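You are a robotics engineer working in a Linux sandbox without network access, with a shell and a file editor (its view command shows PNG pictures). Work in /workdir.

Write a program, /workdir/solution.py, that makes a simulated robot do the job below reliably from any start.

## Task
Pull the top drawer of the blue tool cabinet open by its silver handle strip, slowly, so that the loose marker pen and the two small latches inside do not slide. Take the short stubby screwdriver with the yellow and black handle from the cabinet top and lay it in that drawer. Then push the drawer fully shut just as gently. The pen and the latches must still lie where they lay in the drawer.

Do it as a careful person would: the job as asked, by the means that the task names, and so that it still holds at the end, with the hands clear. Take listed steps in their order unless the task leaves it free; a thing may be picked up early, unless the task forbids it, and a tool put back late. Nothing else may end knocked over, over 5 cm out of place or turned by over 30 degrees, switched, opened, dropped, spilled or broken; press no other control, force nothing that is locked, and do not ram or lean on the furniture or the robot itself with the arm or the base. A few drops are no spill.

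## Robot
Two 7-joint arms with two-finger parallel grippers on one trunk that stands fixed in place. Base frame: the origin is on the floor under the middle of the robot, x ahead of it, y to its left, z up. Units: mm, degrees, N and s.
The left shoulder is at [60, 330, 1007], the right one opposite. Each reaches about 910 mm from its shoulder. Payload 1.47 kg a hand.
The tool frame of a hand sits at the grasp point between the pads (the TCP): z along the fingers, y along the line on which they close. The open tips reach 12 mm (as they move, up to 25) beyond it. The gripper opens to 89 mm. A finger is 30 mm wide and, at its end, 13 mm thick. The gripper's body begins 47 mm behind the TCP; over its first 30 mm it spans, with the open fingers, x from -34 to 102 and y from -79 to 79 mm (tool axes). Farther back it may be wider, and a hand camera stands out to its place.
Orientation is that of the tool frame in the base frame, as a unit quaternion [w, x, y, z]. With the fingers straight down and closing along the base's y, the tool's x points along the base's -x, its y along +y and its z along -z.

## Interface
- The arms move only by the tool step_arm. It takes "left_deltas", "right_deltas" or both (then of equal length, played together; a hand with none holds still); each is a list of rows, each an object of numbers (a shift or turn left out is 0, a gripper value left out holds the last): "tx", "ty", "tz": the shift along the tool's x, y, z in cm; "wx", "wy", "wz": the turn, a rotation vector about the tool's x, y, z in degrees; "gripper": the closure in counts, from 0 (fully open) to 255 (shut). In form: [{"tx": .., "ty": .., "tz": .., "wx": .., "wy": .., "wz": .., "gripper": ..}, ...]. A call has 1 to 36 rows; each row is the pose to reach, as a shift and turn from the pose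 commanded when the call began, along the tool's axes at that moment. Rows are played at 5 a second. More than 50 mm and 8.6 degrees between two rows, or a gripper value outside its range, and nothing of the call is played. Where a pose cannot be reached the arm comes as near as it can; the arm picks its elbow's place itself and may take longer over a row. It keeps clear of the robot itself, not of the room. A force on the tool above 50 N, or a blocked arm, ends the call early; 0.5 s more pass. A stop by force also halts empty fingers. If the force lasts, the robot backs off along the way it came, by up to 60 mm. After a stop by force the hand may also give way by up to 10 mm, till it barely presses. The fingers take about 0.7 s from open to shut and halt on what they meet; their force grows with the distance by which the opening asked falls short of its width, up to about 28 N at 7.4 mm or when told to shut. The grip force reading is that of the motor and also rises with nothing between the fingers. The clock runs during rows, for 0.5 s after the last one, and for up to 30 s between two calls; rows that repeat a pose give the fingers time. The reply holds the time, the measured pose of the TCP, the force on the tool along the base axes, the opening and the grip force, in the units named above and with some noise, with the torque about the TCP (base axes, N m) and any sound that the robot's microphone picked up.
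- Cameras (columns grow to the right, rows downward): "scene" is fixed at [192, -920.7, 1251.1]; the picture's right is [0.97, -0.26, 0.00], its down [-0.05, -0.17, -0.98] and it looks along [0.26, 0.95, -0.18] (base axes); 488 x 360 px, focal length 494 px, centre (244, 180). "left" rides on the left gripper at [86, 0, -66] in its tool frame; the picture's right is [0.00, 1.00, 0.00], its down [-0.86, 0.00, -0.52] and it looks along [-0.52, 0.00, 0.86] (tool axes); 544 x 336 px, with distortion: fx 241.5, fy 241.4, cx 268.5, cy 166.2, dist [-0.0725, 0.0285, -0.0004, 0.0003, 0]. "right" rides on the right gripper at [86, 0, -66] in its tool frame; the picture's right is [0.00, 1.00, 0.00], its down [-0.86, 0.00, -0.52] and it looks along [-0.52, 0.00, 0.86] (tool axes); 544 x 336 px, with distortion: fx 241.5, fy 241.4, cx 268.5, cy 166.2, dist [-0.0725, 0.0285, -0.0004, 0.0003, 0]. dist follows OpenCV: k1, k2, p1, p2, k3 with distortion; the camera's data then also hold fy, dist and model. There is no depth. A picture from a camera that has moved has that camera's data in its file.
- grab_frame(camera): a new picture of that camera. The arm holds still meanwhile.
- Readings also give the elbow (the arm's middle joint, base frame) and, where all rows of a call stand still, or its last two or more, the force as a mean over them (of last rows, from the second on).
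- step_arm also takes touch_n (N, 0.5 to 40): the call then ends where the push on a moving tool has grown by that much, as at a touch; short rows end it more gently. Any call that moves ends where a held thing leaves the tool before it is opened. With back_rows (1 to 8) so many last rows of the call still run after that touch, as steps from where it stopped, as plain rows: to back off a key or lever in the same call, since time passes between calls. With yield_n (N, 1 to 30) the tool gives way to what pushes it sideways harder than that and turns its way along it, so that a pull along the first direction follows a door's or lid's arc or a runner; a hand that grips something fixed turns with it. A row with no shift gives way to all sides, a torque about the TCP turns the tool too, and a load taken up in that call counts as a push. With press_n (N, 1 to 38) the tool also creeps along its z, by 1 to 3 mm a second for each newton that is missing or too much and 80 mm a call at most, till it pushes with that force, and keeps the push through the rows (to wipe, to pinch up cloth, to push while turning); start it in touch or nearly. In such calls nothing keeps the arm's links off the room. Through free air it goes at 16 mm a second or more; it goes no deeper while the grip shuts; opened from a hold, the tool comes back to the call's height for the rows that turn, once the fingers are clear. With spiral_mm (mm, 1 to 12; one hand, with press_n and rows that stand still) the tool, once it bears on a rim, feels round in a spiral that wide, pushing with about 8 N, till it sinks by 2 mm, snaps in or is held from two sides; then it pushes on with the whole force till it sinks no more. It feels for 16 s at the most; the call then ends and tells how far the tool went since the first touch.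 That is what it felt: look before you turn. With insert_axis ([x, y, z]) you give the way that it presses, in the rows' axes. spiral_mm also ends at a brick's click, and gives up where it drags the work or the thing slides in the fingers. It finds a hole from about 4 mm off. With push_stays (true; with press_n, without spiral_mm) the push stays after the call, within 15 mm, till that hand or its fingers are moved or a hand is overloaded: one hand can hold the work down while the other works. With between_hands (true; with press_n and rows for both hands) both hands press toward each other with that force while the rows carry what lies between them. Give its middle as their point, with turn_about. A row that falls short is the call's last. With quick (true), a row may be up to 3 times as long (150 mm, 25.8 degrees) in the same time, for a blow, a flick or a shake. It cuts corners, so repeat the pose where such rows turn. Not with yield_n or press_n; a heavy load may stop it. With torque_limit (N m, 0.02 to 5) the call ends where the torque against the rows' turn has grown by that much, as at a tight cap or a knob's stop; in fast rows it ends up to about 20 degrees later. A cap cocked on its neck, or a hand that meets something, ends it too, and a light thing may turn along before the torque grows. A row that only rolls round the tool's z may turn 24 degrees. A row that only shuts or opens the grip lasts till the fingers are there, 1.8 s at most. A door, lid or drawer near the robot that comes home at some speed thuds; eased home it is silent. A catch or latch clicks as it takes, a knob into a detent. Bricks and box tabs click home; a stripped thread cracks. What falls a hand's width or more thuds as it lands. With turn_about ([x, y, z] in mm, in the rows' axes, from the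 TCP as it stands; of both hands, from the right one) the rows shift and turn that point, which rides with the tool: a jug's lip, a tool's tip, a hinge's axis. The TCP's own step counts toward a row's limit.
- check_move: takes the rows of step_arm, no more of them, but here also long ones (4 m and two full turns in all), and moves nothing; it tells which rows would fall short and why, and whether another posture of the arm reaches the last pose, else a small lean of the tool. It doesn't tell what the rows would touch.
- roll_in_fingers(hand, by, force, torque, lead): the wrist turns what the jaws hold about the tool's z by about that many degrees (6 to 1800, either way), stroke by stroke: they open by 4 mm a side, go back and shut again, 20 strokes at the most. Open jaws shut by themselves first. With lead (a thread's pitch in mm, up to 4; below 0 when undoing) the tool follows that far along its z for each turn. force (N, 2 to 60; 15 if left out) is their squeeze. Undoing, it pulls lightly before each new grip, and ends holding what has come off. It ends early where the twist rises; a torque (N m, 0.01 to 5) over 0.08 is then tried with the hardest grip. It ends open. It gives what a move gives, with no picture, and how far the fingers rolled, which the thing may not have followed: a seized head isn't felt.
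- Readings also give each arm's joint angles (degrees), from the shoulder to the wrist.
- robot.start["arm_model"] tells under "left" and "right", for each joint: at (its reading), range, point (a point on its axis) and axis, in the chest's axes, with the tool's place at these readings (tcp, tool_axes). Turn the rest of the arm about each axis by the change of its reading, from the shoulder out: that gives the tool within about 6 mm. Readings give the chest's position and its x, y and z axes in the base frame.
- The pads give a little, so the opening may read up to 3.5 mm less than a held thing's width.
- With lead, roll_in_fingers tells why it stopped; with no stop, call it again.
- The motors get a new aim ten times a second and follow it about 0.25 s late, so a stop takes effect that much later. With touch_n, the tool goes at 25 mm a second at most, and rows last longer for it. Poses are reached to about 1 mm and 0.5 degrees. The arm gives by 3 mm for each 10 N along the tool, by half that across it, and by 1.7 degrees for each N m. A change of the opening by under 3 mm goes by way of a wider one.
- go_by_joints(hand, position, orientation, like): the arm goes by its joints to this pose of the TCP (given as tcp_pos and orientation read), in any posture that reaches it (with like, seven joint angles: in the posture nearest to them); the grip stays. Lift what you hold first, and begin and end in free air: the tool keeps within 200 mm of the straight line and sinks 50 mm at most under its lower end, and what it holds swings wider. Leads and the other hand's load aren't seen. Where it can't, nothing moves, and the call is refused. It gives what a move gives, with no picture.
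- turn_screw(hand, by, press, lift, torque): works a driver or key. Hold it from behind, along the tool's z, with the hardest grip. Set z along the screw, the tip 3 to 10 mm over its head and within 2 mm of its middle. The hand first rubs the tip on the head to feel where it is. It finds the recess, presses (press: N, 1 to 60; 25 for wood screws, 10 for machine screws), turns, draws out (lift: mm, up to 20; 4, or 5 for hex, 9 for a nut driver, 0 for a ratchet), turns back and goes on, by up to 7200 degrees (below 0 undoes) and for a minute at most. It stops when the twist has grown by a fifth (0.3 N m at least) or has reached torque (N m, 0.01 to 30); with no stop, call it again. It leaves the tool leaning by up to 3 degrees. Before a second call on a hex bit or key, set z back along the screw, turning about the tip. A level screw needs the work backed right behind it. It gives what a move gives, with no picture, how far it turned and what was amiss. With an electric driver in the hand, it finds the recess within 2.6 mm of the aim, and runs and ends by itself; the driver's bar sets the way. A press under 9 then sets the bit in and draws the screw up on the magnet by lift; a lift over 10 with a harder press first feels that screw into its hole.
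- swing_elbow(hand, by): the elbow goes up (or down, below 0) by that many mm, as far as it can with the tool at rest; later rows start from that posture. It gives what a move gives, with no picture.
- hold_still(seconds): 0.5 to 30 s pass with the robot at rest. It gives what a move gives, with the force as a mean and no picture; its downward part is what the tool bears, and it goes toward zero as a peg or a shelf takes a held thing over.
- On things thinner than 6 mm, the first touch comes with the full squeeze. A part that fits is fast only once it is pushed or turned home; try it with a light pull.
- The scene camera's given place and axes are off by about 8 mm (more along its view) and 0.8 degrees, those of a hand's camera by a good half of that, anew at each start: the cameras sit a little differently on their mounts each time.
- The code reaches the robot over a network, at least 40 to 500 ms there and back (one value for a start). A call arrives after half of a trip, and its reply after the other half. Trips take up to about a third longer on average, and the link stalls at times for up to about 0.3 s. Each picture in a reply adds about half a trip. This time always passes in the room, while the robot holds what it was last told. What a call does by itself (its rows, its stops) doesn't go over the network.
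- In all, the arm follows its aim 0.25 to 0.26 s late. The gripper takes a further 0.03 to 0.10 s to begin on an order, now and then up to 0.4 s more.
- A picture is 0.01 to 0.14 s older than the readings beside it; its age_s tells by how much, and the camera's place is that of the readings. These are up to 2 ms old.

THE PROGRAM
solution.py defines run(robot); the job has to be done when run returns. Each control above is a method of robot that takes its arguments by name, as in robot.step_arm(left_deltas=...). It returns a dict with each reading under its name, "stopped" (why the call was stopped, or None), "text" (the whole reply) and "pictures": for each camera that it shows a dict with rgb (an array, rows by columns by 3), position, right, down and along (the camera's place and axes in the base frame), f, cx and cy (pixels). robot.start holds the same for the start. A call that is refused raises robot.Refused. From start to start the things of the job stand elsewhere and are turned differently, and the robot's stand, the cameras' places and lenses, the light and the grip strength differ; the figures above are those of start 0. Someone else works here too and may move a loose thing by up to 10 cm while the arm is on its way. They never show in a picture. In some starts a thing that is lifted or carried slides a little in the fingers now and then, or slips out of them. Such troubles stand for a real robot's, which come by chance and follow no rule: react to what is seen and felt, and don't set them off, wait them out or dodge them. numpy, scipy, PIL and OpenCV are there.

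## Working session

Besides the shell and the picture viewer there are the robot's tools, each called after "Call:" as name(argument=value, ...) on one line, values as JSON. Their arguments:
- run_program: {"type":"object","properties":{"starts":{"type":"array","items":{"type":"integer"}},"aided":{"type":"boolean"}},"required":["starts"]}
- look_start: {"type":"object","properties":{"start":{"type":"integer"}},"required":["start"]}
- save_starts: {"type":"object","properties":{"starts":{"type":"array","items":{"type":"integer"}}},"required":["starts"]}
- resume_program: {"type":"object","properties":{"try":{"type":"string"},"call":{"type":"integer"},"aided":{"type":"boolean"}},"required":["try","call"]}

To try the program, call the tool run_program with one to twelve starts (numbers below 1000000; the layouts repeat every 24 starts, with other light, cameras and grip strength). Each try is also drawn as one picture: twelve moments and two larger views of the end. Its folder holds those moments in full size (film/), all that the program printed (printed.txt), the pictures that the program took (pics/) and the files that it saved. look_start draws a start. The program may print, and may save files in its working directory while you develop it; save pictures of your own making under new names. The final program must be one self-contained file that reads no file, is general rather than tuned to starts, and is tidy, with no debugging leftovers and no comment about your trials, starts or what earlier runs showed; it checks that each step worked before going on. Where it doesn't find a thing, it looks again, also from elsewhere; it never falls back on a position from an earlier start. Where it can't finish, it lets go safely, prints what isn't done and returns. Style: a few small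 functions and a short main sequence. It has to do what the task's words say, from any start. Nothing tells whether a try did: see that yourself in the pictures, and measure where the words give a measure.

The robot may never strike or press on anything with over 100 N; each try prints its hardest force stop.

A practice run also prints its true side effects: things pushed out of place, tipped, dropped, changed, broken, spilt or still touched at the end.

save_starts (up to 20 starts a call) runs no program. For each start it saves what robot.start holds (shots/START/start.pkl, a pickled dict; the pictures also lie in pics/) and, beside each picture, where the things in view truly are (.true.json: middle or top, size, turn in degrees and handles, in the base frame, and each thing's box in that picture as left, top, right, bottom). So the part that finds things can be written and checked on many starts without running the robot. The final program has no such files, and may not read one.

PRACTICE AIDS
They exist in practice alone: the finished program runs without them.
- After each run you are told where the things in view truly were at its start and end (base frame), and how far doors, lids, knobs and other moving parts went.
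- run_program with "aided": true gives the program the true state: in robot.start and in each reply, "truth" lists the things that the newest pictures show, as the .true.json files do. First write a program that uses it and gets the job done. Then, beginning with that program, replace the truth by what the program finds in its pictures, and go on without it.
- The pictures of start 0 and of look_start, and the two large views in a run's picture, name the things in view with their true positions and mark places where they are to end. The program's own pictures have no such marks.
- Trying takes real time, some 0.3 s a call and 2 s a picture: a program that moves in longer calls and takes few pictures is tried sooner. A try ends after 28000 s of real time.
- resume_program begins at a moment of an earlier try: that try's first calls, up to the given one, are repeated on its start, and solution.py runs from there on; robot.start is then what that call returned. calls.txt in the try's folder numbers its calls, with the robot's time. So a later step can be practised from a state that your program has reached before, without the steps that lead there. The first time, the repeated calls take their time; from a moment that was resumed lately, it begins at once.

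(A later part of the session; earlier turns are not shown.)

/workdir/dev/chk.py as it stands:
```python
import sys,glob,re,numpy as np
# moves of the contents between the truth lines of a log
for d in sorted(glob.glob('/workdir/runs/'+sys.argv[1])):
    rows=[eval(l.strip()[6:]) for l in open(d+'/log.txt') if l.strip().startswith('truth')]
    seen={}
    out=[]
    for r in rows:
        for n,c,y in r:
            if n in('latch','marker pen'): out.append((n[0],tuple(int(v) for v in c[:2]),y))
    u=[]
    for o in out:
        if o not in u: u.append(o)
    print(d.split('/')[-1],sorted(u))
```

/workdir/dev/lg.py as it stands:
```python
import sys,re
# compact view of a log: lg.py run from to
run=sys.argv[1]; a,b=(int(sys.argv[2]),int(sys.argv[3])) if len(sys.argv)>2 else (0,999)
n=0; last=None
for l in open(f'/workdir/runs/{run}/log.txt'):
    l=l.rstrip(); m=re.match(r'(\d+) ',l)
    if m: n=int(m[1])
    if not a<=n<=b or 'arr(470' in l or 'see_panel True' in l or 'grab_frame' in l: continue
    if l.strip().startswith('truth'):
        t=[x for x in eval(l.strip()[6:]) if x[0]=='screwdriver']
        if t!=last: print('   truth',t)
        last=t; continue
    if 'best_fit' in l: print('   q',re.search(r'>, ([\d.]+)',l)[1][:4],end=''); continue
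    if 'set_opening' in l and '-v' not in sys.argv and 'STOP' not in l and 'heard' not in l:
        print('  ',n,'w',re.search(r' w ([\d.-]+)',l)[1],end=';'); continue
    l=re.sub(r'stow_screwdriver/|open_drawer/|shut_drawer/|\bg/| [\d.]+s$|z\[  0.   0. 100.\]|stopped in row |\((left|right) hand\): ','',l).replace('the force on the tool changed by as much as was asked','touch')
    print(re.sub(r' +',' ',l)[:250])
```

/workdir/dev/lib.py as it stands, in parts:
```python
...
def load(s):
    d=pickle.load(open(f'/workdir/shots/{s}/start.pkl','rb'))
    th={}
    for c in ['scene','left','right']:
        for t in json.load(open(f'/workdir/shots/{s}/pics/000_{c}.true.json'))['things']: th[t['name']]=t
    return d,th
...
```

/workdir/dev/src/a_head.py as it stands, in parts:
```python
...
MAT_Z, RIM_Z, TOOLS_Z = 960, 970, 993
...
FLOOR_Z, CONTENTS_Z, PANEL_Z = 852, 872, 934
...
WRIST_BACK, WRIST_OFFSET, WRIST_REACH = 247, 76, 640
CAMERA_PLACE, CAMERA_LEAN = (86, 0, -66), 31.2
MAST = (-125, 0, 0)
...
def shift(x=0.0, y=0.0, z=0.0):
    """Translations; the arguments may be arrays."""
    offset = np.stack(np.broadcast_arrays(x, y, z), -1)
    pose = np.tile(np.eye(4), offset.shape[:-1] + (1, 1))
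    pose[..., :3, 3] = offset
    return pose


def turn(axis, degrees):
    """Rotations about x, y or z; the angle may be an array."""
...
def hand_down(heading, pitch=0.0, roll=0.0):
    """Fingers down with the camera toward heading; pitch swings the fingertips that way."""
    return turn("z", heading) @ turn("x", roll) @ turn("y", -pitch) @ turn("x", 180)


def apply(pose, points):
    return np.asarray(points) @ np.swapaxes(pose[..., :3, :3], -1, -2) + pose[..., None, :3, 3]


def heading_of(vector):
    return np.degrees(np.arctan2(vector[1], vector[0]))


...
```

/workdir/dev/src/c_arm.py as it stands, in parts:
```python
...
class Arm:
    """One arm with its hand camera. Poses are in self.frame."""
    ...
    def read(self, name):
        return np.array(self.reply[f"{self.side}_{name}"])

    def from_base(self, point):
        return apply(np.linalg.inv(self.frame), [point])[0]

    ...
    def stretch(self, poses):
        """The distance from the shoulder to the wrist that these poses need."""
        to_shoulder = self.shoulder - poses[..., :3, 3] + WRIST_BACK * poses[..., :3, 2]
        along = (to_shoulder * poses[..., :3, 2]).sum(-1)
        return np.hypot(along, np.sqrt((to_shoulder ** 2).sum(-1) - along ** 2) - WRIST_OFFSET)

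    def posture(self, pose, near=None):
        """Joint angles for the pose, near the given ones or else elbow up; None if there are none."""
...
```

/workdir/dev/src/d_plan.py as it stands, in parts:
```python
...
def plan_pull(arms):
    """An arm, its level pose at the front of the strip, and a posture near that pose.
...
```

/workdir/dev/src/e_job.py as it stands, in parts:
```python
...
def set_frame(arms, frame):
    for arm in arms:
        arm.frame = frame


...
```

Call:
run_program(starts=[14,19,20,21,22,29,36,42,47,32,26,24], aided=true)

```text
start 14: the program ran to its end; ended at 203 s after 74 calls; force stops 0; side effects: none; picture: runs/014_start14/film.png
truly, at the start (base frame, mm): top tool cabinet drawer middle [646.0, -100.0, 872.0], slid to 0.0 (shut 0.0, open 375.0); stubby screwdriver middle [636.0, -94.0, 976.0], turned -102.0 degrees; hex key middle [584.0, -160.0, 962.0], turned -84.0 degrees; flat screwdriver middle [715.0, -63.0, 975.0], turned -86.0 degrees
truly, at the end (base frame, mm): top tool cabinet drawer middle [646.0, -100.0, 872.0], slid to 0.0 (shut 0.0, open 375.0); stubby screwdriver middle [646.0, -130.0, 869.0], turned -100.0 degrees; latch middle [661.0, -351.0, 859.0], turned -14.0 degrees; marker pen middle [718.0, 56.0, 861.0], turned -73.0 degrees
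truly, parts that move: top tool cabinet drawer slides from 0 (shut) to 375 (open) mm: 0 at the start, 0 to 238.8 on the way, 0 at the end; second tool cabinet drawer slides from 0 (shut) to 375 (open) mm: 0 at the start, 0 to 0 on the way, 0 at the end; third tool cabinet drawer slides from 0 (shut) to 375 (open) mm: 0 at the start, 0 to 0 on the way, 0 at the end; fourth tool cabinet drawer slides from 0 (shut) to 375 (open) mm: 0 at the start, 0 to 0 on the way, 0 at the end
Done.

start 19: the program ran to its end; ended at 285 s after 99 calls; force stops 0; side effects: none; picture: runs/014_start19/film.png
truly, at the start (base frame, mm): top tool cabinet drawer middle [646.0, -50.0, 872.0], slid to 0.0 (shut 0.0, open 375.0); stubby screwdriver middle [647.0, -87.0, 976.0], turned -42.0 degrees; hex key middle [617.0, -224.0, 962.0], turned -84.0 degrees
truly, at the end (base frame, mm): top tool cabinet drawer middle [646.0, -50.0, 872.0], slid to -0.0 (shut 0.0, open 375.0); stubby screwdriver middle [654.0, -30.0, 868.0], turned -77.0 degrees; latch middle [613.0, -89.0, 859.0], turned -73.0 degrees; latch middle [642.0, -193.0, 859.0], turned 136.0 degrees; marker pen middle [642.0, 126.0, 861.0], turned -83.0 degrees
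truly, parts that move: top tool cabinet drawer slides from 0 (shut) to 375 (open) mm: 0 at the start, 0 to 238 on the way, -0 at the end; second tool cabinet drawer slides from 0 (shut) to 375 (open) mm: 0 at the start, 0 to 0 on the way, 0 at the end; third tool cabinet drawer slides from 0 (shut) to 375 (open) mm: 0 at the start, 0 to 0 on the way, 0 at the end; fourth tool cabinet drawer slides from 0 (shut) to 375 (open) mm: 0 at the start, 0 to 0 on the way, 0 at the end
The screwdriver slipped out of the fingers.
Done.

start 20: the program ran to its end; ended at 216 s after 73 calls; force stops 0; side effects: none; picture: runs/014_start20/film.png
truly, at the start (base frame, mm): top tool cabinet drawer middle [646.0, 0.0, 872.0], slid to 0.0 (shut 0.0, open 375.0); stubby screwdriver middle [642.0, 46.0, 976.0], turned -102.0 degrees; hex key middle [617.0, -238.0, 962.0], turned -84.0 degrees; flat screwdriver middle [748.0, -140.0, 975.0], turned -86.0 degrees
truly, at the end (base frame, mm): top tool cabinet drawer middle [646.0, 0.0, 872.0], slid to -0.0 (shut 0.0, open 375.0); stubby screwdriver middle [635.0, 77.0, 869.0], turned -92.0 degrees; latch middle [672.0, -137.0, 859.0], turned -146.0 degrees
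truly, parts that move: top tool cabinet drawer slides from 0 (shut) to 375 (open) mm: 0 at the start, 0 to 238.6 on the way, -0 at the end; second tool cabinet drawer slides from 0 (shut) to 375 (open) mm: 0 at the start, 0 to 0 on the way, 0 at the end; third tool cabinet drawer slides from 0 (shut) to 375 (open) mm: 0 at the start, 0 to 0 on the way, 0 at the end; fourth tool cabinet drawer slides from 0 (shut) to 375 (open) mm: 0 at the start, 0 to 0 on the way, 0 at the end
Done.

start 21: the program ran to its end; ended at 231 s after 74 calls; force stops 0; side effects: none; picture: runs/014_start21/film.png
truly, at the start (base frame, mm): top tool cabinet drawer middle [646.0, -50.0, 872.0], slid to 0.0 (shut 0.0, open 375.0); stubby screwdriver middle [600.0, -2.0, 976.0], turned -154.0 degrees; hex key middle [617.0, -277.0, 962.0], turned -84.0 degrees
truly, at the end (base frame, mm): top tool cabinet drawer middle [646.0, -50.0, 872.0], slid to 0.0 (shut 0.0, open 375.0); stubby screwdriver middle [645.0, 143.0, 869.0], turned -126.0 degrees; latch middle [633.0, -119.0, 859.0], turned -20.0 degrees; latch middle [570.0, -278.0, 859.0], turned 175.0 degrees; marker pen middle [615.0, 41.0, 861.0], turned -32.0 degrees
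truly, parts that move: top tool cabinet drawer slides from 0 (shut) to 375 (open) mm: 0 at the start, 0 to 237.6 on the way, 0 at the end; second tool cabinet drawer slides from 0 (shut) to 375 (open) mm: 0 at the start, 0 to 0 on the way, 0 at the end; third tool cabinet drawer slides from 0 (shut) to 375 (open) mm: 0 at the start, 0 to 0 on the way, 0 at the end; fourth tool cabinet drawer slides from 0 (shut) to 375 (open) mm: 0 at the start, 0 to 0 on the way, 0 at the end
Done.

start 22: the program ran to its end; ended at 206 s after 73 calls; force stops 0; side effects: none; picture: runs/014_start22/film.png
truly, at the start (base frame, mm): top tool cabinet drawer middle [646.0, 0.0, 872.0], slid to 0.0 (shut 0.0, open 375.0); stubby screwdriver middle [651.0, -19.0, 976.0], turned -91.0 degrees; hex key middle [706.0, -60.0, 962.0], turned -84.0 degrees
truly, at the end (base frame, mm): top tool cabinet drawer middle [646.0, 0.0, 872.0], slid to -0.0 (shut 0.0, open 375.0); stubby screwdriver middle [640.0, -4.0, 869.0], turned -56.0 degrees; latch middle [608.0, -165.0, 859.0], turned -105.0 degrees; latch middle [618.0, -271.0, 859.0], turned 89.0 degrees
truly, parts that move: top tool cabinet drawer slides from 0 (shut) to 375 (open) mm: 0 at the start, 0 to 238.5 on the way, -0 at the end; second tool cabinet drawer slides from 0 (shut) to 375 (open) mm: 0 at the start, 0 to 0 on the way, 0 at the end; third tool cabinet drawer slides from 0 (shut) to 375 (open) mm: 0 at the start, 0 to 0 on the way, 0 at the end; fourth tool cabinet drawer slides from 0 (shut) to 375 (open) mm: 0 at the start, 0 to 0 on the way, 0 at the end
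Done.

start 29: the program ran to its end; ended at 279 s after 105 calls; force stops 0; side effects: none; picture: runs/014_start29/film.png
truly, at the start (base frame, mm): top tool cabinet drawer middle [746.0, 50.0, 872.0], slid to 0.0 (shut 0.0, open 375.0); stubby screwdriver middle [845.0, -39.0, 976.0], turned -74.0 degrees
truly, at the end (base frame, mm): top tool cabinet drawer middle [746.0, 50.0, 872.0], slid to 0.0 (shut 0.0, open 375.0); latch middle [680.0, -107.0, 859.0], turned 97.0 degrees; latch middle [827.0, -162.0, 859.0], turned 84.0 degrees
truly, parts that move: top tool cabinet drawer slides from 0 (shut) to 375 (open) mm: 0 at the start, 0 to 239.8 on the way, 0 at the end; second tool cabinet drawer slides from 0 (shut) to 375 (open) mm: 0 at the start, 0 to 0 on the way, 0 at the end; third tool cabinet drawer slides from 0 (shut) to 375 (open) mm: 0 at the start, 0 to 0 on the way, 0 at the end; fourth tool cabinet drawer slides from 0 (shut) to 375 (open) mm: 0 at the start, 0 to 0 on the way, 0 at the end
The screwdriver slipped out of the fingers.
The screwdriver slipped out of the fingers.
Done.

start 36: the program ran to its end; ended at 249 s after 96 calls; force stops 0; side effects: none; picture: runs/014_start36/film.png
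truly, at the start (base frame, mm): top tool cabinet drawer middle [646.0, 50.0, 872.0], slid to 0.0 (shut 0.0, open 375.0); stubby screwdriver middle [831.0, -16.0, 976.0], turned -122.0 degrees; hex key middle [617.0, -190.0, 962.0], turned -84.0 degrees
truly, at the end (base frame, mm): top tool cabinet drawer middle [646.0, 50.0, 872.0], slid to 0.0 (shut 0.0, open 375.0); stubby screwdriver middle [640.0, 40.0, 861.0], turned -153.0 degrees; latch middle [637.0, -73.0, 859.0], turned -107.0 degrees; latch middle [823.0, -142.0, 859.0], turned -6.0 degrees; marker pen middle [584.0, 183.0, 861.0], turned -87.0 degrees
truly, parts that move: top tool cabinet drawer slides from 0 (shut) to 375 (open) mm: 0 at the start, 0 to 239.4 on the way, 0 at the end; second tool cabinet drawer slides from 0 (shut) to 375 (open) mm: 0 at the start, 0 to 0 on the way, 0 at the end; third tool cabinet drawer slides from 0 (shut) to 375 (open) mm: 0 at the start, 0 to 0 on the way, 0 at the end; fourth tool cabinet drawer slides from 0 (shut) to 375 (open) mm: 0 at the start, 0 to 0 on the way, 0 at the end
The screwdriver slipped out of the fingers.
Done.

start 42: the program ran to its end; ended at 201 s after 71 calls; force stops 0; side effects: none; picture: runs/014_start42/film.png
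truly, at the start (base frame, mm): top tool cabinet drawer middle [696.0, 0.0, 872.0], slid to 0.0 (shut 0.0, open 375.0); stubby screwdriver middle [829.0, -144.0, 976.0], turned -39.0 degrees
truly, at the end (base frame, mm): top tool cabinet drawer middle [696.0, 0.0, 872.0], slid to -0.0 (shut 0.0, open 375.0)
truly, parts that move: top tool cabinet drawer slides from 0 (shut) to 375 (open) mm: 0 at the start, 0 to 238.6 on the way, -0 at the end; second tool cabinet drawer slides from 0 (shut) to 375 (open) mm: 0 at the start, 0 to 0 on the way, 0 at the end; third tool cabinet drawer slides from 0 (shut) to 375 (open) mm: 0 at the start, 0 to 0 on the way, 0 at the end; fourth tool cabinet drawer slides from 0 (shut) to 375 (open) mm: 0 at the start, 0 to 0 on the way, 0 at the end
Done.

start 47: the program ran to its end; ended at 205 s after 74 calls; force stops 0; side effects: none; picture: runs/014_start47/film.png
truly, at the start (base frame, mm): top tool cabinet drawer middle [646.0, -50.0, 872.0], slid to 0.0 (shut 0.0, open 375.0); stubby screwdriver middle [738.0, 44.0, 976.0], turned 83.0 degrees; hex key middle [617.0, -226.0, 962.0], turned -84.0 degrees
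truly, at the end (base frame, mm): top tool cabinet drawer middle [646.0, -50.0, 872.0], slid to 0.0 (shut 0.0, open 375.0); stubby screwdriver middle [701.0, -11.0, 869.0], turned 53.0 degrees
truly, parts that move: top tool cabinet drawer slides from 0 (shut) to 375 (open) mm: 0 at the start, 0 to 239 on the way, 0 at the end; second tool cabinet drawer slides from 0 (shut) to 375 (open) mm: 0 at the start, 0 to 0 on the way, 0 at the end; third tool cabinet drawer slides from 0 (shut) to 375 (open) mm: 0 at the start, 0 to 0 on the way, 0 at the end; fourth tool cabinet drawer slides from 0 (shut) to 375 (open) mm: 0 at the start, 0 to 0 on the way, 0 at the end
Done.

start 32: the program ran to its end; ended at 201 s after 72 calls; force stops 0; side effects: none; picture: runs/014_start32/film.png
truly, at the start (base frame, mm): top tool cabinet drawer middle [646.0, -50.0, 872.0], slid to 0.0 (shut 0.0, open 375.0); stubby screwdriver middle [764.0, 2.0, 976.0], turned -73.0 degrees; hex key middle [705.0, -110.0, 962.0], turned -84.0 degrees
truly, at the end (base frame, mm): top tool cabinet drawer middle [646.0, -50.0, 872.0], slid to -0.0 (shut 0.0, open 375.0); stubby screwdriver middle [667.0, -105.0, 869.0], turned -73.0 degrees; latch middle [591.0, -165.0, 859.0], turned -98.0 degrees; latch middle [658.0, -316.0, 859.0], turned -144.0 degrees; marker pen middle [713.0, 38.0, 861.0], turned -101.0 degrees
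truly, parts that move: top tool cabinet drawer slides from 0 (shut) to 375 (open) mm: 0 at the start, 0 to 238.4 on the way, -0 at the end; second tool cabinet drawer slides from 0 (shut) to 375 (open) mm: 0 at the start, 0 to 0 on the way, 0 at the end; third tool cabinet drawer slides from 0 (shut) to 375 (open) mm: 0 at the start, 0 to 0 on the way, 0 at the end; fourth tool cabinet drawer slides from 0 (shut) to 375 (open) mm: 0 at the start, 0 to 0 on the way, 0 at the end
Done.

start 26: the program ran to its end; ended at 220 s after 73 calls; force stops 0; side effects: none; picture: runs/014_start26/film.png
truly, at the start (base frame, mm): top tool cabinet drawer middle [696.0, -50.0, 872.0], slid to 0.0 (shut 0.0, open 375.0); stubby screwdriver middle [693.0, -300.0, 976.0], turned 79.0 degrees; hex key middle [667.0, -191.0, 962.0], turned -84.0 degrees
truly, at the end (base frame, mm): top tool cabinet drawer middle [696.0, -50.0, 872.0], slid to -0.0 (shut 0.0, open 375.0); stubby screwdriver middle [702.0, 57.0, 869.0], turned 81.0 degrees; latch middle [673.0, -95.0, 859.0], turned -23.0 degrees
truly, parts that move: top tool cabinet drawer slides from 0 (shut) to 375 (open) mm: 0 at the start, 0 to 237.3 on the way, -0 at the end; second tool cabinet drawer slides from 0 (shut) to 375 (open) mm: 0 at the start, 0 to 0 on the way, 0 at the end; third tool cabinet drawer slides from 0 (shut) to 375 (open) mm: 0 at the start, 0 to 0 on the way, 0 at the end; fourth tool cabinet drawer slides from 0 (shut) to 375 (open) mm: 0 at the start, 0 to 0 on the way, 0 at the end
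Done.

start 24: the program ran to its end; ended at 216 s after 72 calls; force stops 0; side effects: none; picture: runs/014_start24/film.png
truly, at the start (base frame, mm): top tool cabinet drawer middle [704.0, 210.0, 872.0], slid to 0.0 (shut 0.0, open 375.0); stubby screwdriver middle [681.0, 159.0, 976.0], turned -58.0 degrees
truly, at the end (base frame, mm): top tool cabinet drawer middle [704.0, 210.0, 872.0], slid to -0.0 (shut 0.0, open 375.0); stubby screwdriver middle [636.0, 228.0, 869.0], turned -89.0 degrees; latch middle [769.0, 136.0, 859.0], turned 49.0 degrees; latch middle [860.0, 18.0, 859.0], turned -177.0 degrees; marker pen middle [636.0, 446.0, 861.0], turned -126.0 degrees
truly, parts that move: top tool cabinet drawer slides from 0 (shut) to 375 (open) mm: 0 at the start, 0 to 239.5 on the way, -0 at the end; second tool cabinet drawer slides from 0 (shut) to 375 (open) mm: 0 at the start, 0 to 0 on the way, 0 at the end; third tool cabinet drawer slides from 0 (shut) to 375 (open) mm: 0 at the start, 0 to 0 on the way, 0 at the end; fourth tool cabinet drawer slides from 0 (shut) to 375 (open) mm: 0 at the start, 0 to 0 on the way, 0 at the end
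Done.
```

```bash
cd /workdir; python3 dev/chk.py '014*'; for r in 19 29 36; do echo == $r; python3 dev/lg.py 014_start$r 24 80 | grep -v 'grip_strip\|slide_drawer\|run/line\|pick/swing\|pick/travel\|rise/\|look_at/swing' | cut -c1-190; done; grep truth runs/014_start42/log.txt | tail -1
```

```text
014_start14 [('l', (328, -304), -139.0), ('l', (422, -351), -14.0), ('m', (479, 56), -73.0)]
014_start19 [('l', (375, -89), -73.0), ('l', (404, -193), 136.0), ('m', (404, 126), -83.0)]
014_start20 [('l', (434, -137), -146.0), ('l', (566, -259), -151.0), ('m', (488, 68), 73.0)]
014_start21 [('l', (332, -278), 175.0), ('l', (395, -119), -20.0), ('m', (377, 41), -32.0)]
014_start22 [('l', (370, -165), -105.0), ('l', (379, -271), 89.0), ('m', (346, 214), -76.0)]
014_start24 [('l', (600, -33), 49.0), ('l', (690, -151), -177.0), ('m', (466, 277), -126.0)]
014_start26 [('l', (388, -215), -25.0), ('l', (435, -95), -23.0), ('m', (602, 60), -47.0)]
014_start29 [('l', (440, -107), 97.0), ('l', (587, -162), 84.0), ('m', (719, 180), 142.0)]
014_start32 [('l', (353, -165), -98.0), ('l', (420, -316), -144.0), ('m', (475, 38), -101.0)]
014_start36 [('l', (398, -73), -107.0), ('l', (584, -142), -6.0), ('m', (345, 183), -87.0)]
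014_start42 [('l', (474, -66), -154.0), ('l', (547, -245), 112.0), ('m', (640, 99), 124.0)]
014_start47 [('l', (367, -106), -131.0), ('l', (454, -214), 82.0), ('m', (385, 70), 55.0)]
== 19
   truth [('screwdriver', [647.0, -87.0, 976.0], -42.0)]
   q 0.87 > see_screwdriver <[110.8 -24.6 960. ] x[ 74. -67. 0.] >
   q 0.92 > see_screwdriver <[112. -25.1 960. ] x[ 74. -67. 0.] >
 > plan_transfer (left, [34.1 19.1 -0.1 73.8 3. 67.2 -8.6], <[108.7 -22.1 993.8] x[ 70. -63. 34.] z[ 25. -23. -94.]>, 68, <[-106.8 52.2 885.8] x[ 29. -89. 34.] z[ 10. -33. -94.]>)
27 t93.2 alone/park/swing r [279.4, -420.1, 1266.7] F [0.1, -0.6, 0.0] w 88.9 q [-22, -31, 0, 93, 0, 118, -2]
   truth [('screwdriver', [639.0, 0.0, 976.0], -44.0)]
   q 0.78 > see_screwdriver <[109.2 65.2 960. ] x[ 67. -74. 0.] >
 > displacement None
   31 w 88.9; > pick False
33 t105.3 nearest/alone/park/swing l [279.7, 420.3, 1266.9] F [0.8, 0.1, 0.0] w 88.9 q [-22, -31, 0, 93, 0, 118, -2]
   q 0.89 > see_screwdriver <[105.4 66.3 960. ] x[ 70. -72. 0.] >
 > plan_transfer (left, [ 27.4 23.5 -0.2 63.5 3.3 83.6 161.4], <[103.8 67.9 992.4] x[-68. 71. -17.] z[ 12. -12. -98.]>, 68, <[-139.2 80.5 884.4] x[ 96. 24. -17.] z[-17. -4. -98.]>)
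36 t113.4 alone/park/swing r [279.8, -419.8, 1267.0] F [0.2, -0.5, 0.8] w 88.9 q [-22, -31, 0, 93, 0, 118, -2]
   q 0.82 > see_screwdriver <[101.5 67.1 960. ] x[ 70. -71. 0.] >
 > displacement <[-3.9 0.8 0. ] x[100. 0. 0.] >
42 t128.6 pick/line l [616.0, 20.1, 993.2] F [-0.5, 0.9, -0.2] w 67.8 q [28, 25, 1, 82, 3, 63, 161]
   q 0.79 > see_screwdriver <[103.1 65.4 960. ] x[ 70. -72. 0.] >
 > displacement <[ 1.6 -1.6 0. ] x[100. 0. 0.] >
   44 w 36.1; > pick True
45 t135.2 lay/line l [615.4, 19.8, 1039.2] F [-0.6, 0.9, 0.0] w 36.1 q [28, 25, 0, 75, 3, 71, 162]
46 t139.3 lay/line l [597.4, 28.4, 1038.5] F [0.3, 0.5, -0.5] w 0.0 q [18, 31, 12, 64, 4, 86, 87] STOP 16 the held thing left the tool; the commanded pose is now the
   truth [('screwdriver', [594.0, -14.0, 976.0], -96.0)]
 > see_screwdriver None
   q 0.82 > see_screwdriver <[ 83.7 59.8 960. ] x[ -6. -100. 0.] >
 > plan_transfer (left, [ 24.9 30.7 -0.2 51.1 9.4 94.4 112.7], <[ 83.8 62.1 992.4] x[ 6. 98. -17.] z[ -1. -17. -98.]>, 68, <[-105.9 50.2 884.4] x[-20. 96. -17.] z[ 4. -17. -98.]>)
   q 0.77 > see_screwdriver <[ 77.9 62.8 960. ] x[ -7. -100. 0.] >
 > displacement <[-5.8 3. 0. ] x[100. 0. 0.] >
58 t167.5 pick/line l [593.9, 16.3, 992.5] F [0.1, 0.6, -0.3] w 67.7 q [28, 26, -1, 80, 10, 70, 111]
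   q 0.79 > see_screwdriver <[ 78.8 59.7 960. ] x[ -7. -100. 0.] >
 > displacement <[ 0.9 -3.1 0. ] x[100. 0. 0.] >
   60 w 36.4; > pick True
61 t174.3 lay/line l [593.8, 17.1, 1039.2] F [0.0, 0.0, -0.1] w 36.4 q [28, 26, -1, 72, 10, 79, 112]
62 t176.2 lay/line l [585.1, 1.1, 1040.5] F [0.3, 0.5, -0.5] w 36.4 q [32, 23, -3, 76, 9, 74, 129]
63 t180.0 lay/line l [410.2, 1.2, 1039.5] F [0.3, 0.1, -1.1] w 36.4 q [38, -6, 2, 114, 7, 64, 140]
64 t183.1 lay/line l [408.6, 0.5, 919.5] F [0.0, -0.1, -1.2] w 36.4 q [38, 0, 4, 128, 9, 44, 137]
65 t187.5 lay/set_down/line l [409.2, 0.4, 884.8] F [-0.2, -0.4, -0.3] w 36.4 q [38, 3, 4, 130, 9, 39, 136] STOP 18 touch; the
   66 w 42.0;   67 w 53.9;68 t194.0 set_down/travel/line l [408.9, 0.4, 924.7] F [0.9, -0.4, -0.3] w 53.9 q [37, 0, 4, 127, 9, 46, 137]
   truth [('screwdriver', [416.0, -30.0, 868.0], -77.0)]
   q 0.84 > see_screwdriver <[-104.9 46.3 852. ] x[ 25. -97. 0.] >
 > same_contents True
73 t204.6 run/alone/park/swing l [279.7, 420.2, 1266.7] F [-0.3, 0.3, 0.0] w 88.7 q [-22, -31, 0, 93, 0, 118, -2]
== 29
   truth [('screwdriver', [845.0, -39.0, 976.0], -74.0)]
   q 0.82 > see_screwdriver <[223.2 -68.6 960. ] x[ 24. -97. 0.] >
   q 0.88 > see_screwdriver <[222.9 -68.2 960. ] x[ 25. -97. 0.] >
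 > plan_transfer (left, [ 0.6 19.9 -1.8 86.2 65.4 58.1 -100.5], <[221.3 -57.4 995. ] x[ 10. -50. 86.] z[ 42. -76. -50.]>, 68, <[-114.1 42.2 887. ] x[-17. -49. 86.] z[ -1. -87. -50.]>)
27 t85.9 alone/park/swing r [279.4, -420.5, 1266.7] F [0.0, -0.1, -0.2] w 88.6 q [-22, -31, 0, 93, 0, 118, -2]
   q 0.76 > see_screwdriver <[224.5 -68.6 960. ] x[ 27. -96. 0.] >
 > displacement <[ 1.6 -0.3 0. ] x[100. 0. 0.] >
33 t98.9 pick/line l [837.9, -3.5, 995.0] F [0.7, 0.4, -0.2] w 67.9 q [16, 59, 2, 44, 59, 44, -87]
   q 0.74 > see_screwdriver <[225.2 -70.1 960. ] x[ 26. -97. 0.] >
 > displacement <[ 0.8 -1.5 0. ] x[100. 0. 0.] >
   35 w 39.8; > pick True
36 t105.2 lay/line l [837.7, -3.4, 1039.4] F [-0.8, 0.0, -0.5] w 0.0 q [16, 59, 0, 38, 56, 48, -81] STOP 6 the held thing left the tool; the commanded pose is now the
   truth [('screwdriver', [848.0, -38.0, 976.0], -78.0)]
 > see_screwdriver None
41 t115.9 nearest/alone/park/swing l [279.8, 420.5, 1266.9] F [0.0, -1.3, 0.1] w 88.4 q [-21, -31, -1, 93, 0, 118, -2]
   q 0.88 > see_screwdriver <[227.7 -66.4 960. ] x[ 17. -99. 0.] >
 > plan_transfer (left, [ 4.4 14.6 -1.9 94. 66.9 49.3 -98.8], <[226.1 -61.4 995. ] x[ 14. -49. 86.] z[ 49. -72. -50.]>, 68, <[-104.9 37.2 887. ] x[-12. -50. 86.] z[ 7. -87. -50.]>)
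44 t123.1 alone/park/swing r [279.1, -420.3, 1266.3] F [-0.1, -0.2, 1.5] w 88.6 q [-22, -31, 0, 93, 0, 118, -2]
   q 0.78 > see_screwdriver <[229.2 -66.8 960. ] x[ 19. -98. 0.] >
 > displacement <[ 1.5 -0.3 0. ] x[100. 0. 0.] >
50 t135.9 pick/line l [842.7, -7.7, 995.2] F [0.8, -0.4, 0.1] w 68.5 q [17, 58, 2, 48, 59, 36, -85]
   q 0.74 > see_screwdriver <[229.9 -68.9 960. ] x[ 19. -98. 0.] >
 > displacement <[ 0.7 -2.2 0. ] x[100. 0. 0.] >
   52 w 41.4; > pick True
53 t142.1 lay/line l [843.7, -7.1, 1039.2] F [-0.4, 1.2, -0.8] w 0.0 q [18, 57, 0, 43, 56, 40, -78] STOP 6 the held thing left the tool; the commanded pose is now the
   truth [('screwdriver', [897.0, -58.0, 972.0], -115.0)]
 > see_screwdriver None
58 t152.6 nearest/alone/park/swing l [279.6, 419.8, 1267.6] F [-0.9, -0.5, 0.5] w 88.7 q [-21, -31, -1, 93, 0, 118, -2]
   q 0.85 > see_screwdriver <[292.2 -89.5 960. ] x[-35. -94. 0.] >
 > plan_transfer (right, [ 15.5 7.3 0.9 107. 67.5 13.2 -92.2], <[ 280.6 -99.9 1000.5] x[24. 50. 83.] z[ 76. 44. -48.]>, 68, <[-114.9 64.7 892.5] x[-32. 45. 83.] z[ -1. 88. -48.]>)
   q 0.88 > see_screwdriver <[290.9 -88.8 960. ] x[-34. -94. 0.] >
 > displacement <[-1.3 0.7 0. ] x[100. 0. 0.] >
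66 t170.7 pick/line r [895.4, -46.4, 1000.8] F [0.4, 0.3, -1.2] w 67.5 q [22, 63, -8, 43, 50, 19, -66]
   q 0.68 > see_screwdriver <[291.3 -88.5 960. ] x[-34. -94. 0.] >
 > displacement <[0.4 0.3 0. ] x[100. 0. 0.] >
   68 w 34.7; > pick True
69 t176.6 lay/line r [896.0, -45.8, 1039.6] F [-0.4, -0.4, -0.3] w 34.7 q [22, 62, -11, 39, 47, 23, -60]
70 t181.6 lay/line r [685.0, 117.0, 1038.2] F [0.7, -0.5, -0.4] w 34.7 q [16, 46, 14, 60, 55, 59, -109]
71 t185.4 lay/line r [499.8, 120.4, 1040.4] F [0.0, 0.4, -0.4] w 34.7 q [13, 12, 22, 110, 73, 45, -124]
72 t188.3 lay/line r [502.5, 115.7, 926.7] F [-0.2, 0.7, -0.4] w 33.7 q [15, 22, 21, 113, 84, 41, -143]
73 t192.5 lay/set_down/line r [501.6, 116.7, 893.3] F [-0.4, 0.2, -0.2] w 33.7 q [15, 26, 21, 113, 87, 40, -148] STOP 18 touch; the
   74 w 39.7;   75 w 53.6;76 t198.4 set_down/travel/line r [503.0, 116.5, 932.9] F [0.4, 0.5, 0.2] w 53.6 q [15, 21, 21, 113, 84, 41, -142]
   truth [('screwdriver', [513.0, 112.0, 864.0], -68.0)]
   q 0.86 > see_screwdriver <[-109. 82.4 852. ] x[ 45. -89. 0.] >
 > same_contents True
== 36
   truth [('screwdriver', [831.0, -16.0, 976.0], -122.0)]
   q 0.86 > see_screwdriver <[334.6 -36.6 960. ] x[-62. -78. 0.] >
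   q 0.89 > see_screwdriver <[331.8 -34. 960. ] x[-57. -82. 0.] >
 > plan_transfer (right, [ 9.7 21.5 -0.4 82.2 47.4 45.6 -57.3], <[319.5 -43.7 996.9] x[53. 38. 76.] z[ 48. 61. -64.]>, 68, <[-70.6 38.3 888.9] x[53. 38. 76.] z[ 48. 61. -64.]>)
   q 0.90 > see_screwdriver <[330.8 -32.4 960. ] x[-55. -84. 0.] >
 > displacement <[-1.1 1.6 0. ] x[100. 0. 0.] >
32 t92.4 pick/line r [835.0, -6.0, 996.5] F [0.0, 0.6, -0.7] w 67.7 q [18, 56, 1, 48, 42, 40, -48]
   q 0.74 > see_screwdriver <[330.8 -32.5 960. ] x[-53. -84. 0.] >
 > displacement <[ 0. -0.1 0. ] x[100. 0. 0.] >
   34 w 36.0; > pick True
35 t97.7 lay/line r [835.4, -7.0, 1039.2] F [0.0, -0.1, -0.5] w 36.0 q [18, 56, -1, 41, 39, 45, -42]
36 t102.2 lay/line r [585.9, 74.5, 1040.1] F [-0.3, -0.2, 0.4] w 0.0 q [33, 11, 7, 112, 50, 12, -48] STOP 20 the held thing left the tool; the commanded pose is now th
   truth [('screwdriver', [573.0, 73.0, 969.0], -99.0)]
 > see_screwdriver None
41 t111.3 nearest/alone/park/swing r [279.7, -420.3, 1267.0] F [-0.6, 0.4, 0.0] w 88.8 q [-21, -31, 0, 93, 0, 118, -2]
   q 0.46 > see_screwdriver None
44 t117.8 look_on_top/alone/park/swing l [280.7, 419.9, 1267.3] F [-0.1, -0.6, 0.4] w 88.7 q [-21, -31, 0, 93, 0, 118, -2]
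   q 0.86 > see_screwdriver <[ 65.6 58.9 960. ] x[-14. -99. 0.] >
47 t122.7 nearest/alone/park/swing r [279.6, -420.0, 1267.4] F [0.0, 1.1, -0.6] w 88.8 q [-22, -31, 0, 93, 0, 118, -2]
   q 0.86 > see_screwdriver <[ 62.8 64.9 960. ] x[-14. -99. 0.] >
 > plan_transfer (left, [ 23.9 21.6 0. 63.5 0. 94.9 -73.9], <[ 62.8 64.9 990.1] x[-14. -99. 0.] z[ -0. 0. -100.]>, 58, <[-94.3 16. 882.1] x[-80. -60. 0.] z[ -0. 0. -100.]>)
   q 0.84 > see_screwdriver <[ 67.9 58.9 960. ] x[-15. -99. 0.] >
 > displacement <[ 5.1 -6.1 0. ] x[100. 0. 0.] >
55 t139.7 pick/line l [584.0, 94.9, 989.1] F [-0.6, 0.1, -0.8] w 58.0 q [22, 20, 2, 88, -1, 72, -73]
   q 0.83 > see_screwdriver <[ 66.4 61. 960. ] x[-14. -99. 0.] >
 > displacement <[-1.5 2.1 0. ] x[100. 0. 0.] >
   57 w 37.1; > pick True
58 t145.3 lay/line l [583.9, 94.6, 1039.5] F [-0.1, -0.8, -1.2] w 37.1 q [22, 19, 3, 80, -1, 80, -73]
59 t148.2 lay/line l [586.1, 52.3, 1040.2] F [0.5, 0.6, -1.8] w 37.1 q [21, 25, 10, 72, -4, 83, -113]
60 t151.6 lay/line l [420.2, 50.4, 1041.4] F [-0.3, -0.3, -1.4] w 37.1 q [23, -4, 14, 110, 1, 75, -106]
61 t154.4 lay/line l [423.8, 51.9, 917.2] F [-0.8, 0.4, -0.7] w 37.1 q [23, 1, 15, 124, 0, 54, -106]
62 t158.4 lay/set_down/line l [423.3, 50.9, 881.1] F [-0.1, 0.2, -0.8] w 37.1 q [23, 4, 15, 127, -1, 48, -104] STOP 18 touch; the
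   63 w 43.4;   64 w 54.1;65 t164.3 set_down/travel/line l [422.3, 51.0, 921.8] F [0.1, 0.5, -0.2] w 54.1 q [23, 0, 15, 124, 0, 55, -105]
   truth [('screwdriver', [400.0, 40.0, 861.0], -153.0)]
   q 0.87 > see_screwdriver <[-95.6 22.5 852. ] x[-90. -44. 0.] >
 > same_contents True
70 t175.9 run/alone/park/swing l [279.9, 420.4, 1266.6] F [0.4, 0.3, 0.4] w 89.0 q [-21, -31, -1, 93, 0, 118, -2]
      truth [('inet drawer', [458.0, 0.0, 872.0], 238.6), ('screwdriver', [497.0, -178.0, 869.0], -65.0), ('latch', [474.0, -66.0, 859.0], -154.0), ('latch', [547.0, -245.0, 859.0], 112.0), ('marker pen', [640.0, 99.0, 861.0], 124.0)]
```

```bash
cd /workdir/dev; cat > t8.py <<'EOF'
import sys,time,os
os.environ['OMP_NUM_THREADS']='1';os.environ['OPENBLAS_NUM_THREADS']='1'
exec(''.join(open(f'src/{n}.py').read() for n in('a_head','b_see','c_arm','d_plan','e_job')))
import lib
np.set_printoptions(precision=0,suppress=True,linewidth=190)
class R: pass
d,th=lib.load(1)
def canlook(arm,point,height,heading,least):
    for slant in range(least,46,5):
        camera = shift(*point) @ hand_down(heading, slant) @ shift(z=-height / np.cos(np.radians(slant)))
        pose = camera @ turn("y", CAMERA_LEAN) @ shift(*np.negative(CAMERA_PLACE))
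        if arm.stretch(pose) < WRIST_REACH - 20 and arm.posture(pose) is not None: return slant
def one(a):
    yaw,x,y=a
    C=turn('z',yaw)@shift(x,y)
    r=R(); r.start=d; arms=[Arm(r,'left'),Arm(r,'right')]; set_frame(arms,C)
    t=time.time()
    try: arm,pose,near=plan_pull(arms)
    except Trouble: return f'{"FAIL":28}'
    other=[o for o in arms if o is not arm][0]
    mast, path = arm.from_base(MAST), shift(np.linspace(-275, 0, 7)) @ pose
    gaps = [np.linalg.norm((apply(path, [part]) - point)[..., :2], axis=-1).min() - least
                    for part, point, least in (((0, 0, -WRIST_BACK), mast, 135),((-WRIST_OFFSET, 0, -WRIST_BACK), mast, 155),((0, 0, -WRIST_BACK), arm.shoulder, 270),((0, 0, -WRIST_BACK), other.shoulder, 240),(CAMERA_PLACE, other.shoulder, 185))]
    looks=[canlook(o,np.array([-143,0,FLOOR_Z]),380,0,10) for o in arms]+[canlook(arm,np.array([170,0,MAT_Z]),400,0,0)]
    return f"{arm.side[0]}{pose[1,3]:5.0f}/{abs(heading_of(pose[:3,2])):2.0f} g{min(gaps):4.0f} {','.join(str(l)[:2] for l in looks):10}  "
if __name__=='__main__':
    from multiprocessing import Pool
    with Pool(2) as p:
        for yaw in (0,15,30,45,-45):
            ys=(-200,-100,0,100,200) if yaw==0 else ((-450,-350,-200,-100,0) if yaw>0 else (450,350,200,100,0))
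            print('yaw',yaw,'y',ys)
            for x in (416,466,516,616,716):
                print(x,*p.map(one,[(yaw,x,y) for y in ys]),flush=True)
EOF
time timeout 560 python3 t8.py
```

```text
yaw 0 y (-200, -100, 0, 100, 200)
416 r  100/ 0 g -39 10,10,0      r    0/ 0 g -39 10,10,0      r -100/ 0 g -39 10,10,0      l    0/ 0 g -39 10,10,0      l -100/ 0 g -39 10,10,0     
466 l  140/35 g -21 10,10,25     l   40/35 g -21 10,10,10     r   60/35 g -21 10,10,5      r  -40/35 g -21 10,10,10     r -140/35 g -21 10,10,25    
516 l  110/35 g   5 10,10,30     l   10/35 g   5 10,10,15     l  -90/35 g   5 10,10,5      r  -10/35 g   5 10,10,15     r -110/35 g   5 10,10,30    
616 l  140/ 0 g  30 10,10,35     l   40/ 0 g  30 10,10,25     l    0/ 0 g  45 10,10,15     r  -40/ 0 g  30 10,10,25     r -140/ 0 g  30 10,10,35    
716 l  130/ 0 g  39 10,10,40     l   30/ 0 g  39 10,10,30     l    0/ 0 g  75 10,10,25     r  -30/ 0 g  38 10,10,30     r -130/ 0 g  38 10,10,40    
yaw 15 y (-450, -350, -200, -100, 0)
416 l  220/35 g-107 No,10,No     l  210/ 0 g -57 No,10,No     r  120/ 0 g -21 10,10,0      r   20/ 0 g -21 10,10,0      r  -80/ 0 g -21 10,10,5     
466 l  220/15 g -79 No,10,No     l  180/35 g -38 No,10,No     r  120/ 0 g -19 10,10,0      r   20/ 0 g -19 10,10,5      r  -80/ 0 g -19 10,10,10    
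516 l  220/25 g -36 No,10,No     l  180/35 g   1 No,10,No     r  130/ 0 g  -5 10,10,5      r   30/ 0 g  -5 10,10,10     r  -70/ 0 g  -5 10,10,15    
616 l  210/35 g  30 No,10,No     l  210/15 g  35 No,10,No     r  160/ 0 g  37 10,10,15     r   60/ 0 g  37 10,10,20     l    0/ 0 g  31 10,10,5     
716 l  180/25 g  30 No,10,No     l  210/ 0 g  30 30,10,No     l   60/ 0 g  30 10,10,30     l    0/ 0 g  60 10,10,20     l    0/ 0 g  34 10,10,15    
yaw 30 y (-450, -350, -200, -100, 0)
416 l  220/25 g -56 No,10,No     l  160/15 g -49 No,10,No     r  140/ 0 g -14 10,10,5      r   40/ 0 g -14 10,10,10     r  -60/ 0 g -14 10,10,15    
466 l  210/35 g -13 No,10,No     l  110/35 g -13 No,10,No     r  140/ 0 g -13 10,10,10     r   40/ 0 g -13 10,10,10     r  -60/ 0 g -13 10,10,15    
516 l  220/35 g  16 No,10,No     l  130/35 g  20 10,10,40     l  -20/35 g  20 10,10,5      l -120/35 g  20 10,10,0      l -220/35 g  20 10,10,0     
616 l  220/25 g  33 No,10,No     l  170/15 g  30 10,10,40     l  100/ 0 g  34 10,10,15     l    0/ 0 g  34 10,10,5      r  -50/ 0 g  36 10,10,30    
716 l  130/ 0 g  33 No,10,No     l   30/ 0 g  33 10,10,45     l    0/ 0 g  57 10,10,20     l    0/ 0 g  86 10,10,15     l  -50/ 0 g  36 10,10,5     
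yaw 45 y (-450, -350, -200, -100, 0)
416 FAIL                         l  120/35 g -35 10,10,15     r  150/ 0 g -39 10,10,10     r   50/ 0 g -39 10,10,15     r  -50/ 0 g -39 10,10,15    
466 l  210/35 g -10 No,10,No     l  110/35 g -10 10,10,15     l  -40/35 g -10 10,10,0      l -140/35 g -10 10,10,0      r  -50/ 0 g -30 10,10,20    
516 l  210/35 g  19 No,10,No     l  110/35 g  19 10,10,15     l  -40/35 g  19 10,10,0      l -140/35 g  19 10,10,0      l -210/25 g   3 10,10,0     
616 l   20/ 0 g  55 No,10,No     l  -30/ 0 g  32 10,10,20     l   30/ 0 g  32 10,10,5      l  -10/ 0 g  31 10,10,0      l -110/ 0 g  31 10,10,0     
716 l   40/ 0 g 136 No,10,No     l    0/ 0 g 119 10,10,30     l    0/ 0 g 119 10,10,10     l  -10/ 0 g  32 10,10,5      l -110/ 0 g  32 10,10,0     
yaw -45 y (450, 350, 200, 100, 0)
416 FAIL                         r -120/35 g -35 10,10,15     l -150/ 0 g -38 10,10,10     l  -50/ 0 g -38 10,10,15     l   50/ 0 g -38 10,10,15    
466 r -210/35 g -10 10,No,No     r -110/35 g -10 10,10,15     r   40/35 g -10 10,10,0      r  140/35 g -10 10,10,0      l   50/ 0 g -30 10,10,20    
516 r -210/35 g  19 10,No,No     r -110/35 g  19 10,10,15     r   40/35 g  19 10,10,0      r  140/35 g  19 10,10,0      r  210/25 g   3 10,10,0     
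616 r  -20/ 0 g  54 10,No,No     r   30/ 0 g  31 10,10,20     r  -30/ 0 g  32 10,10,5      l   10/ 0 g  30 10,10,30     l  110/ 0 g  30 10,10,35    
716 r  -40/ 0 g 135 10,No,No     r    0/ 0 g 118 10,10,30     r    0/ 0 g 119 10,10,10     r   10/ 0 g  32 10,10,5      r  110/ 0 g  32 10,10,0     
real	1m23.221s
user	2m20.296s
sys	0m0.175s
```

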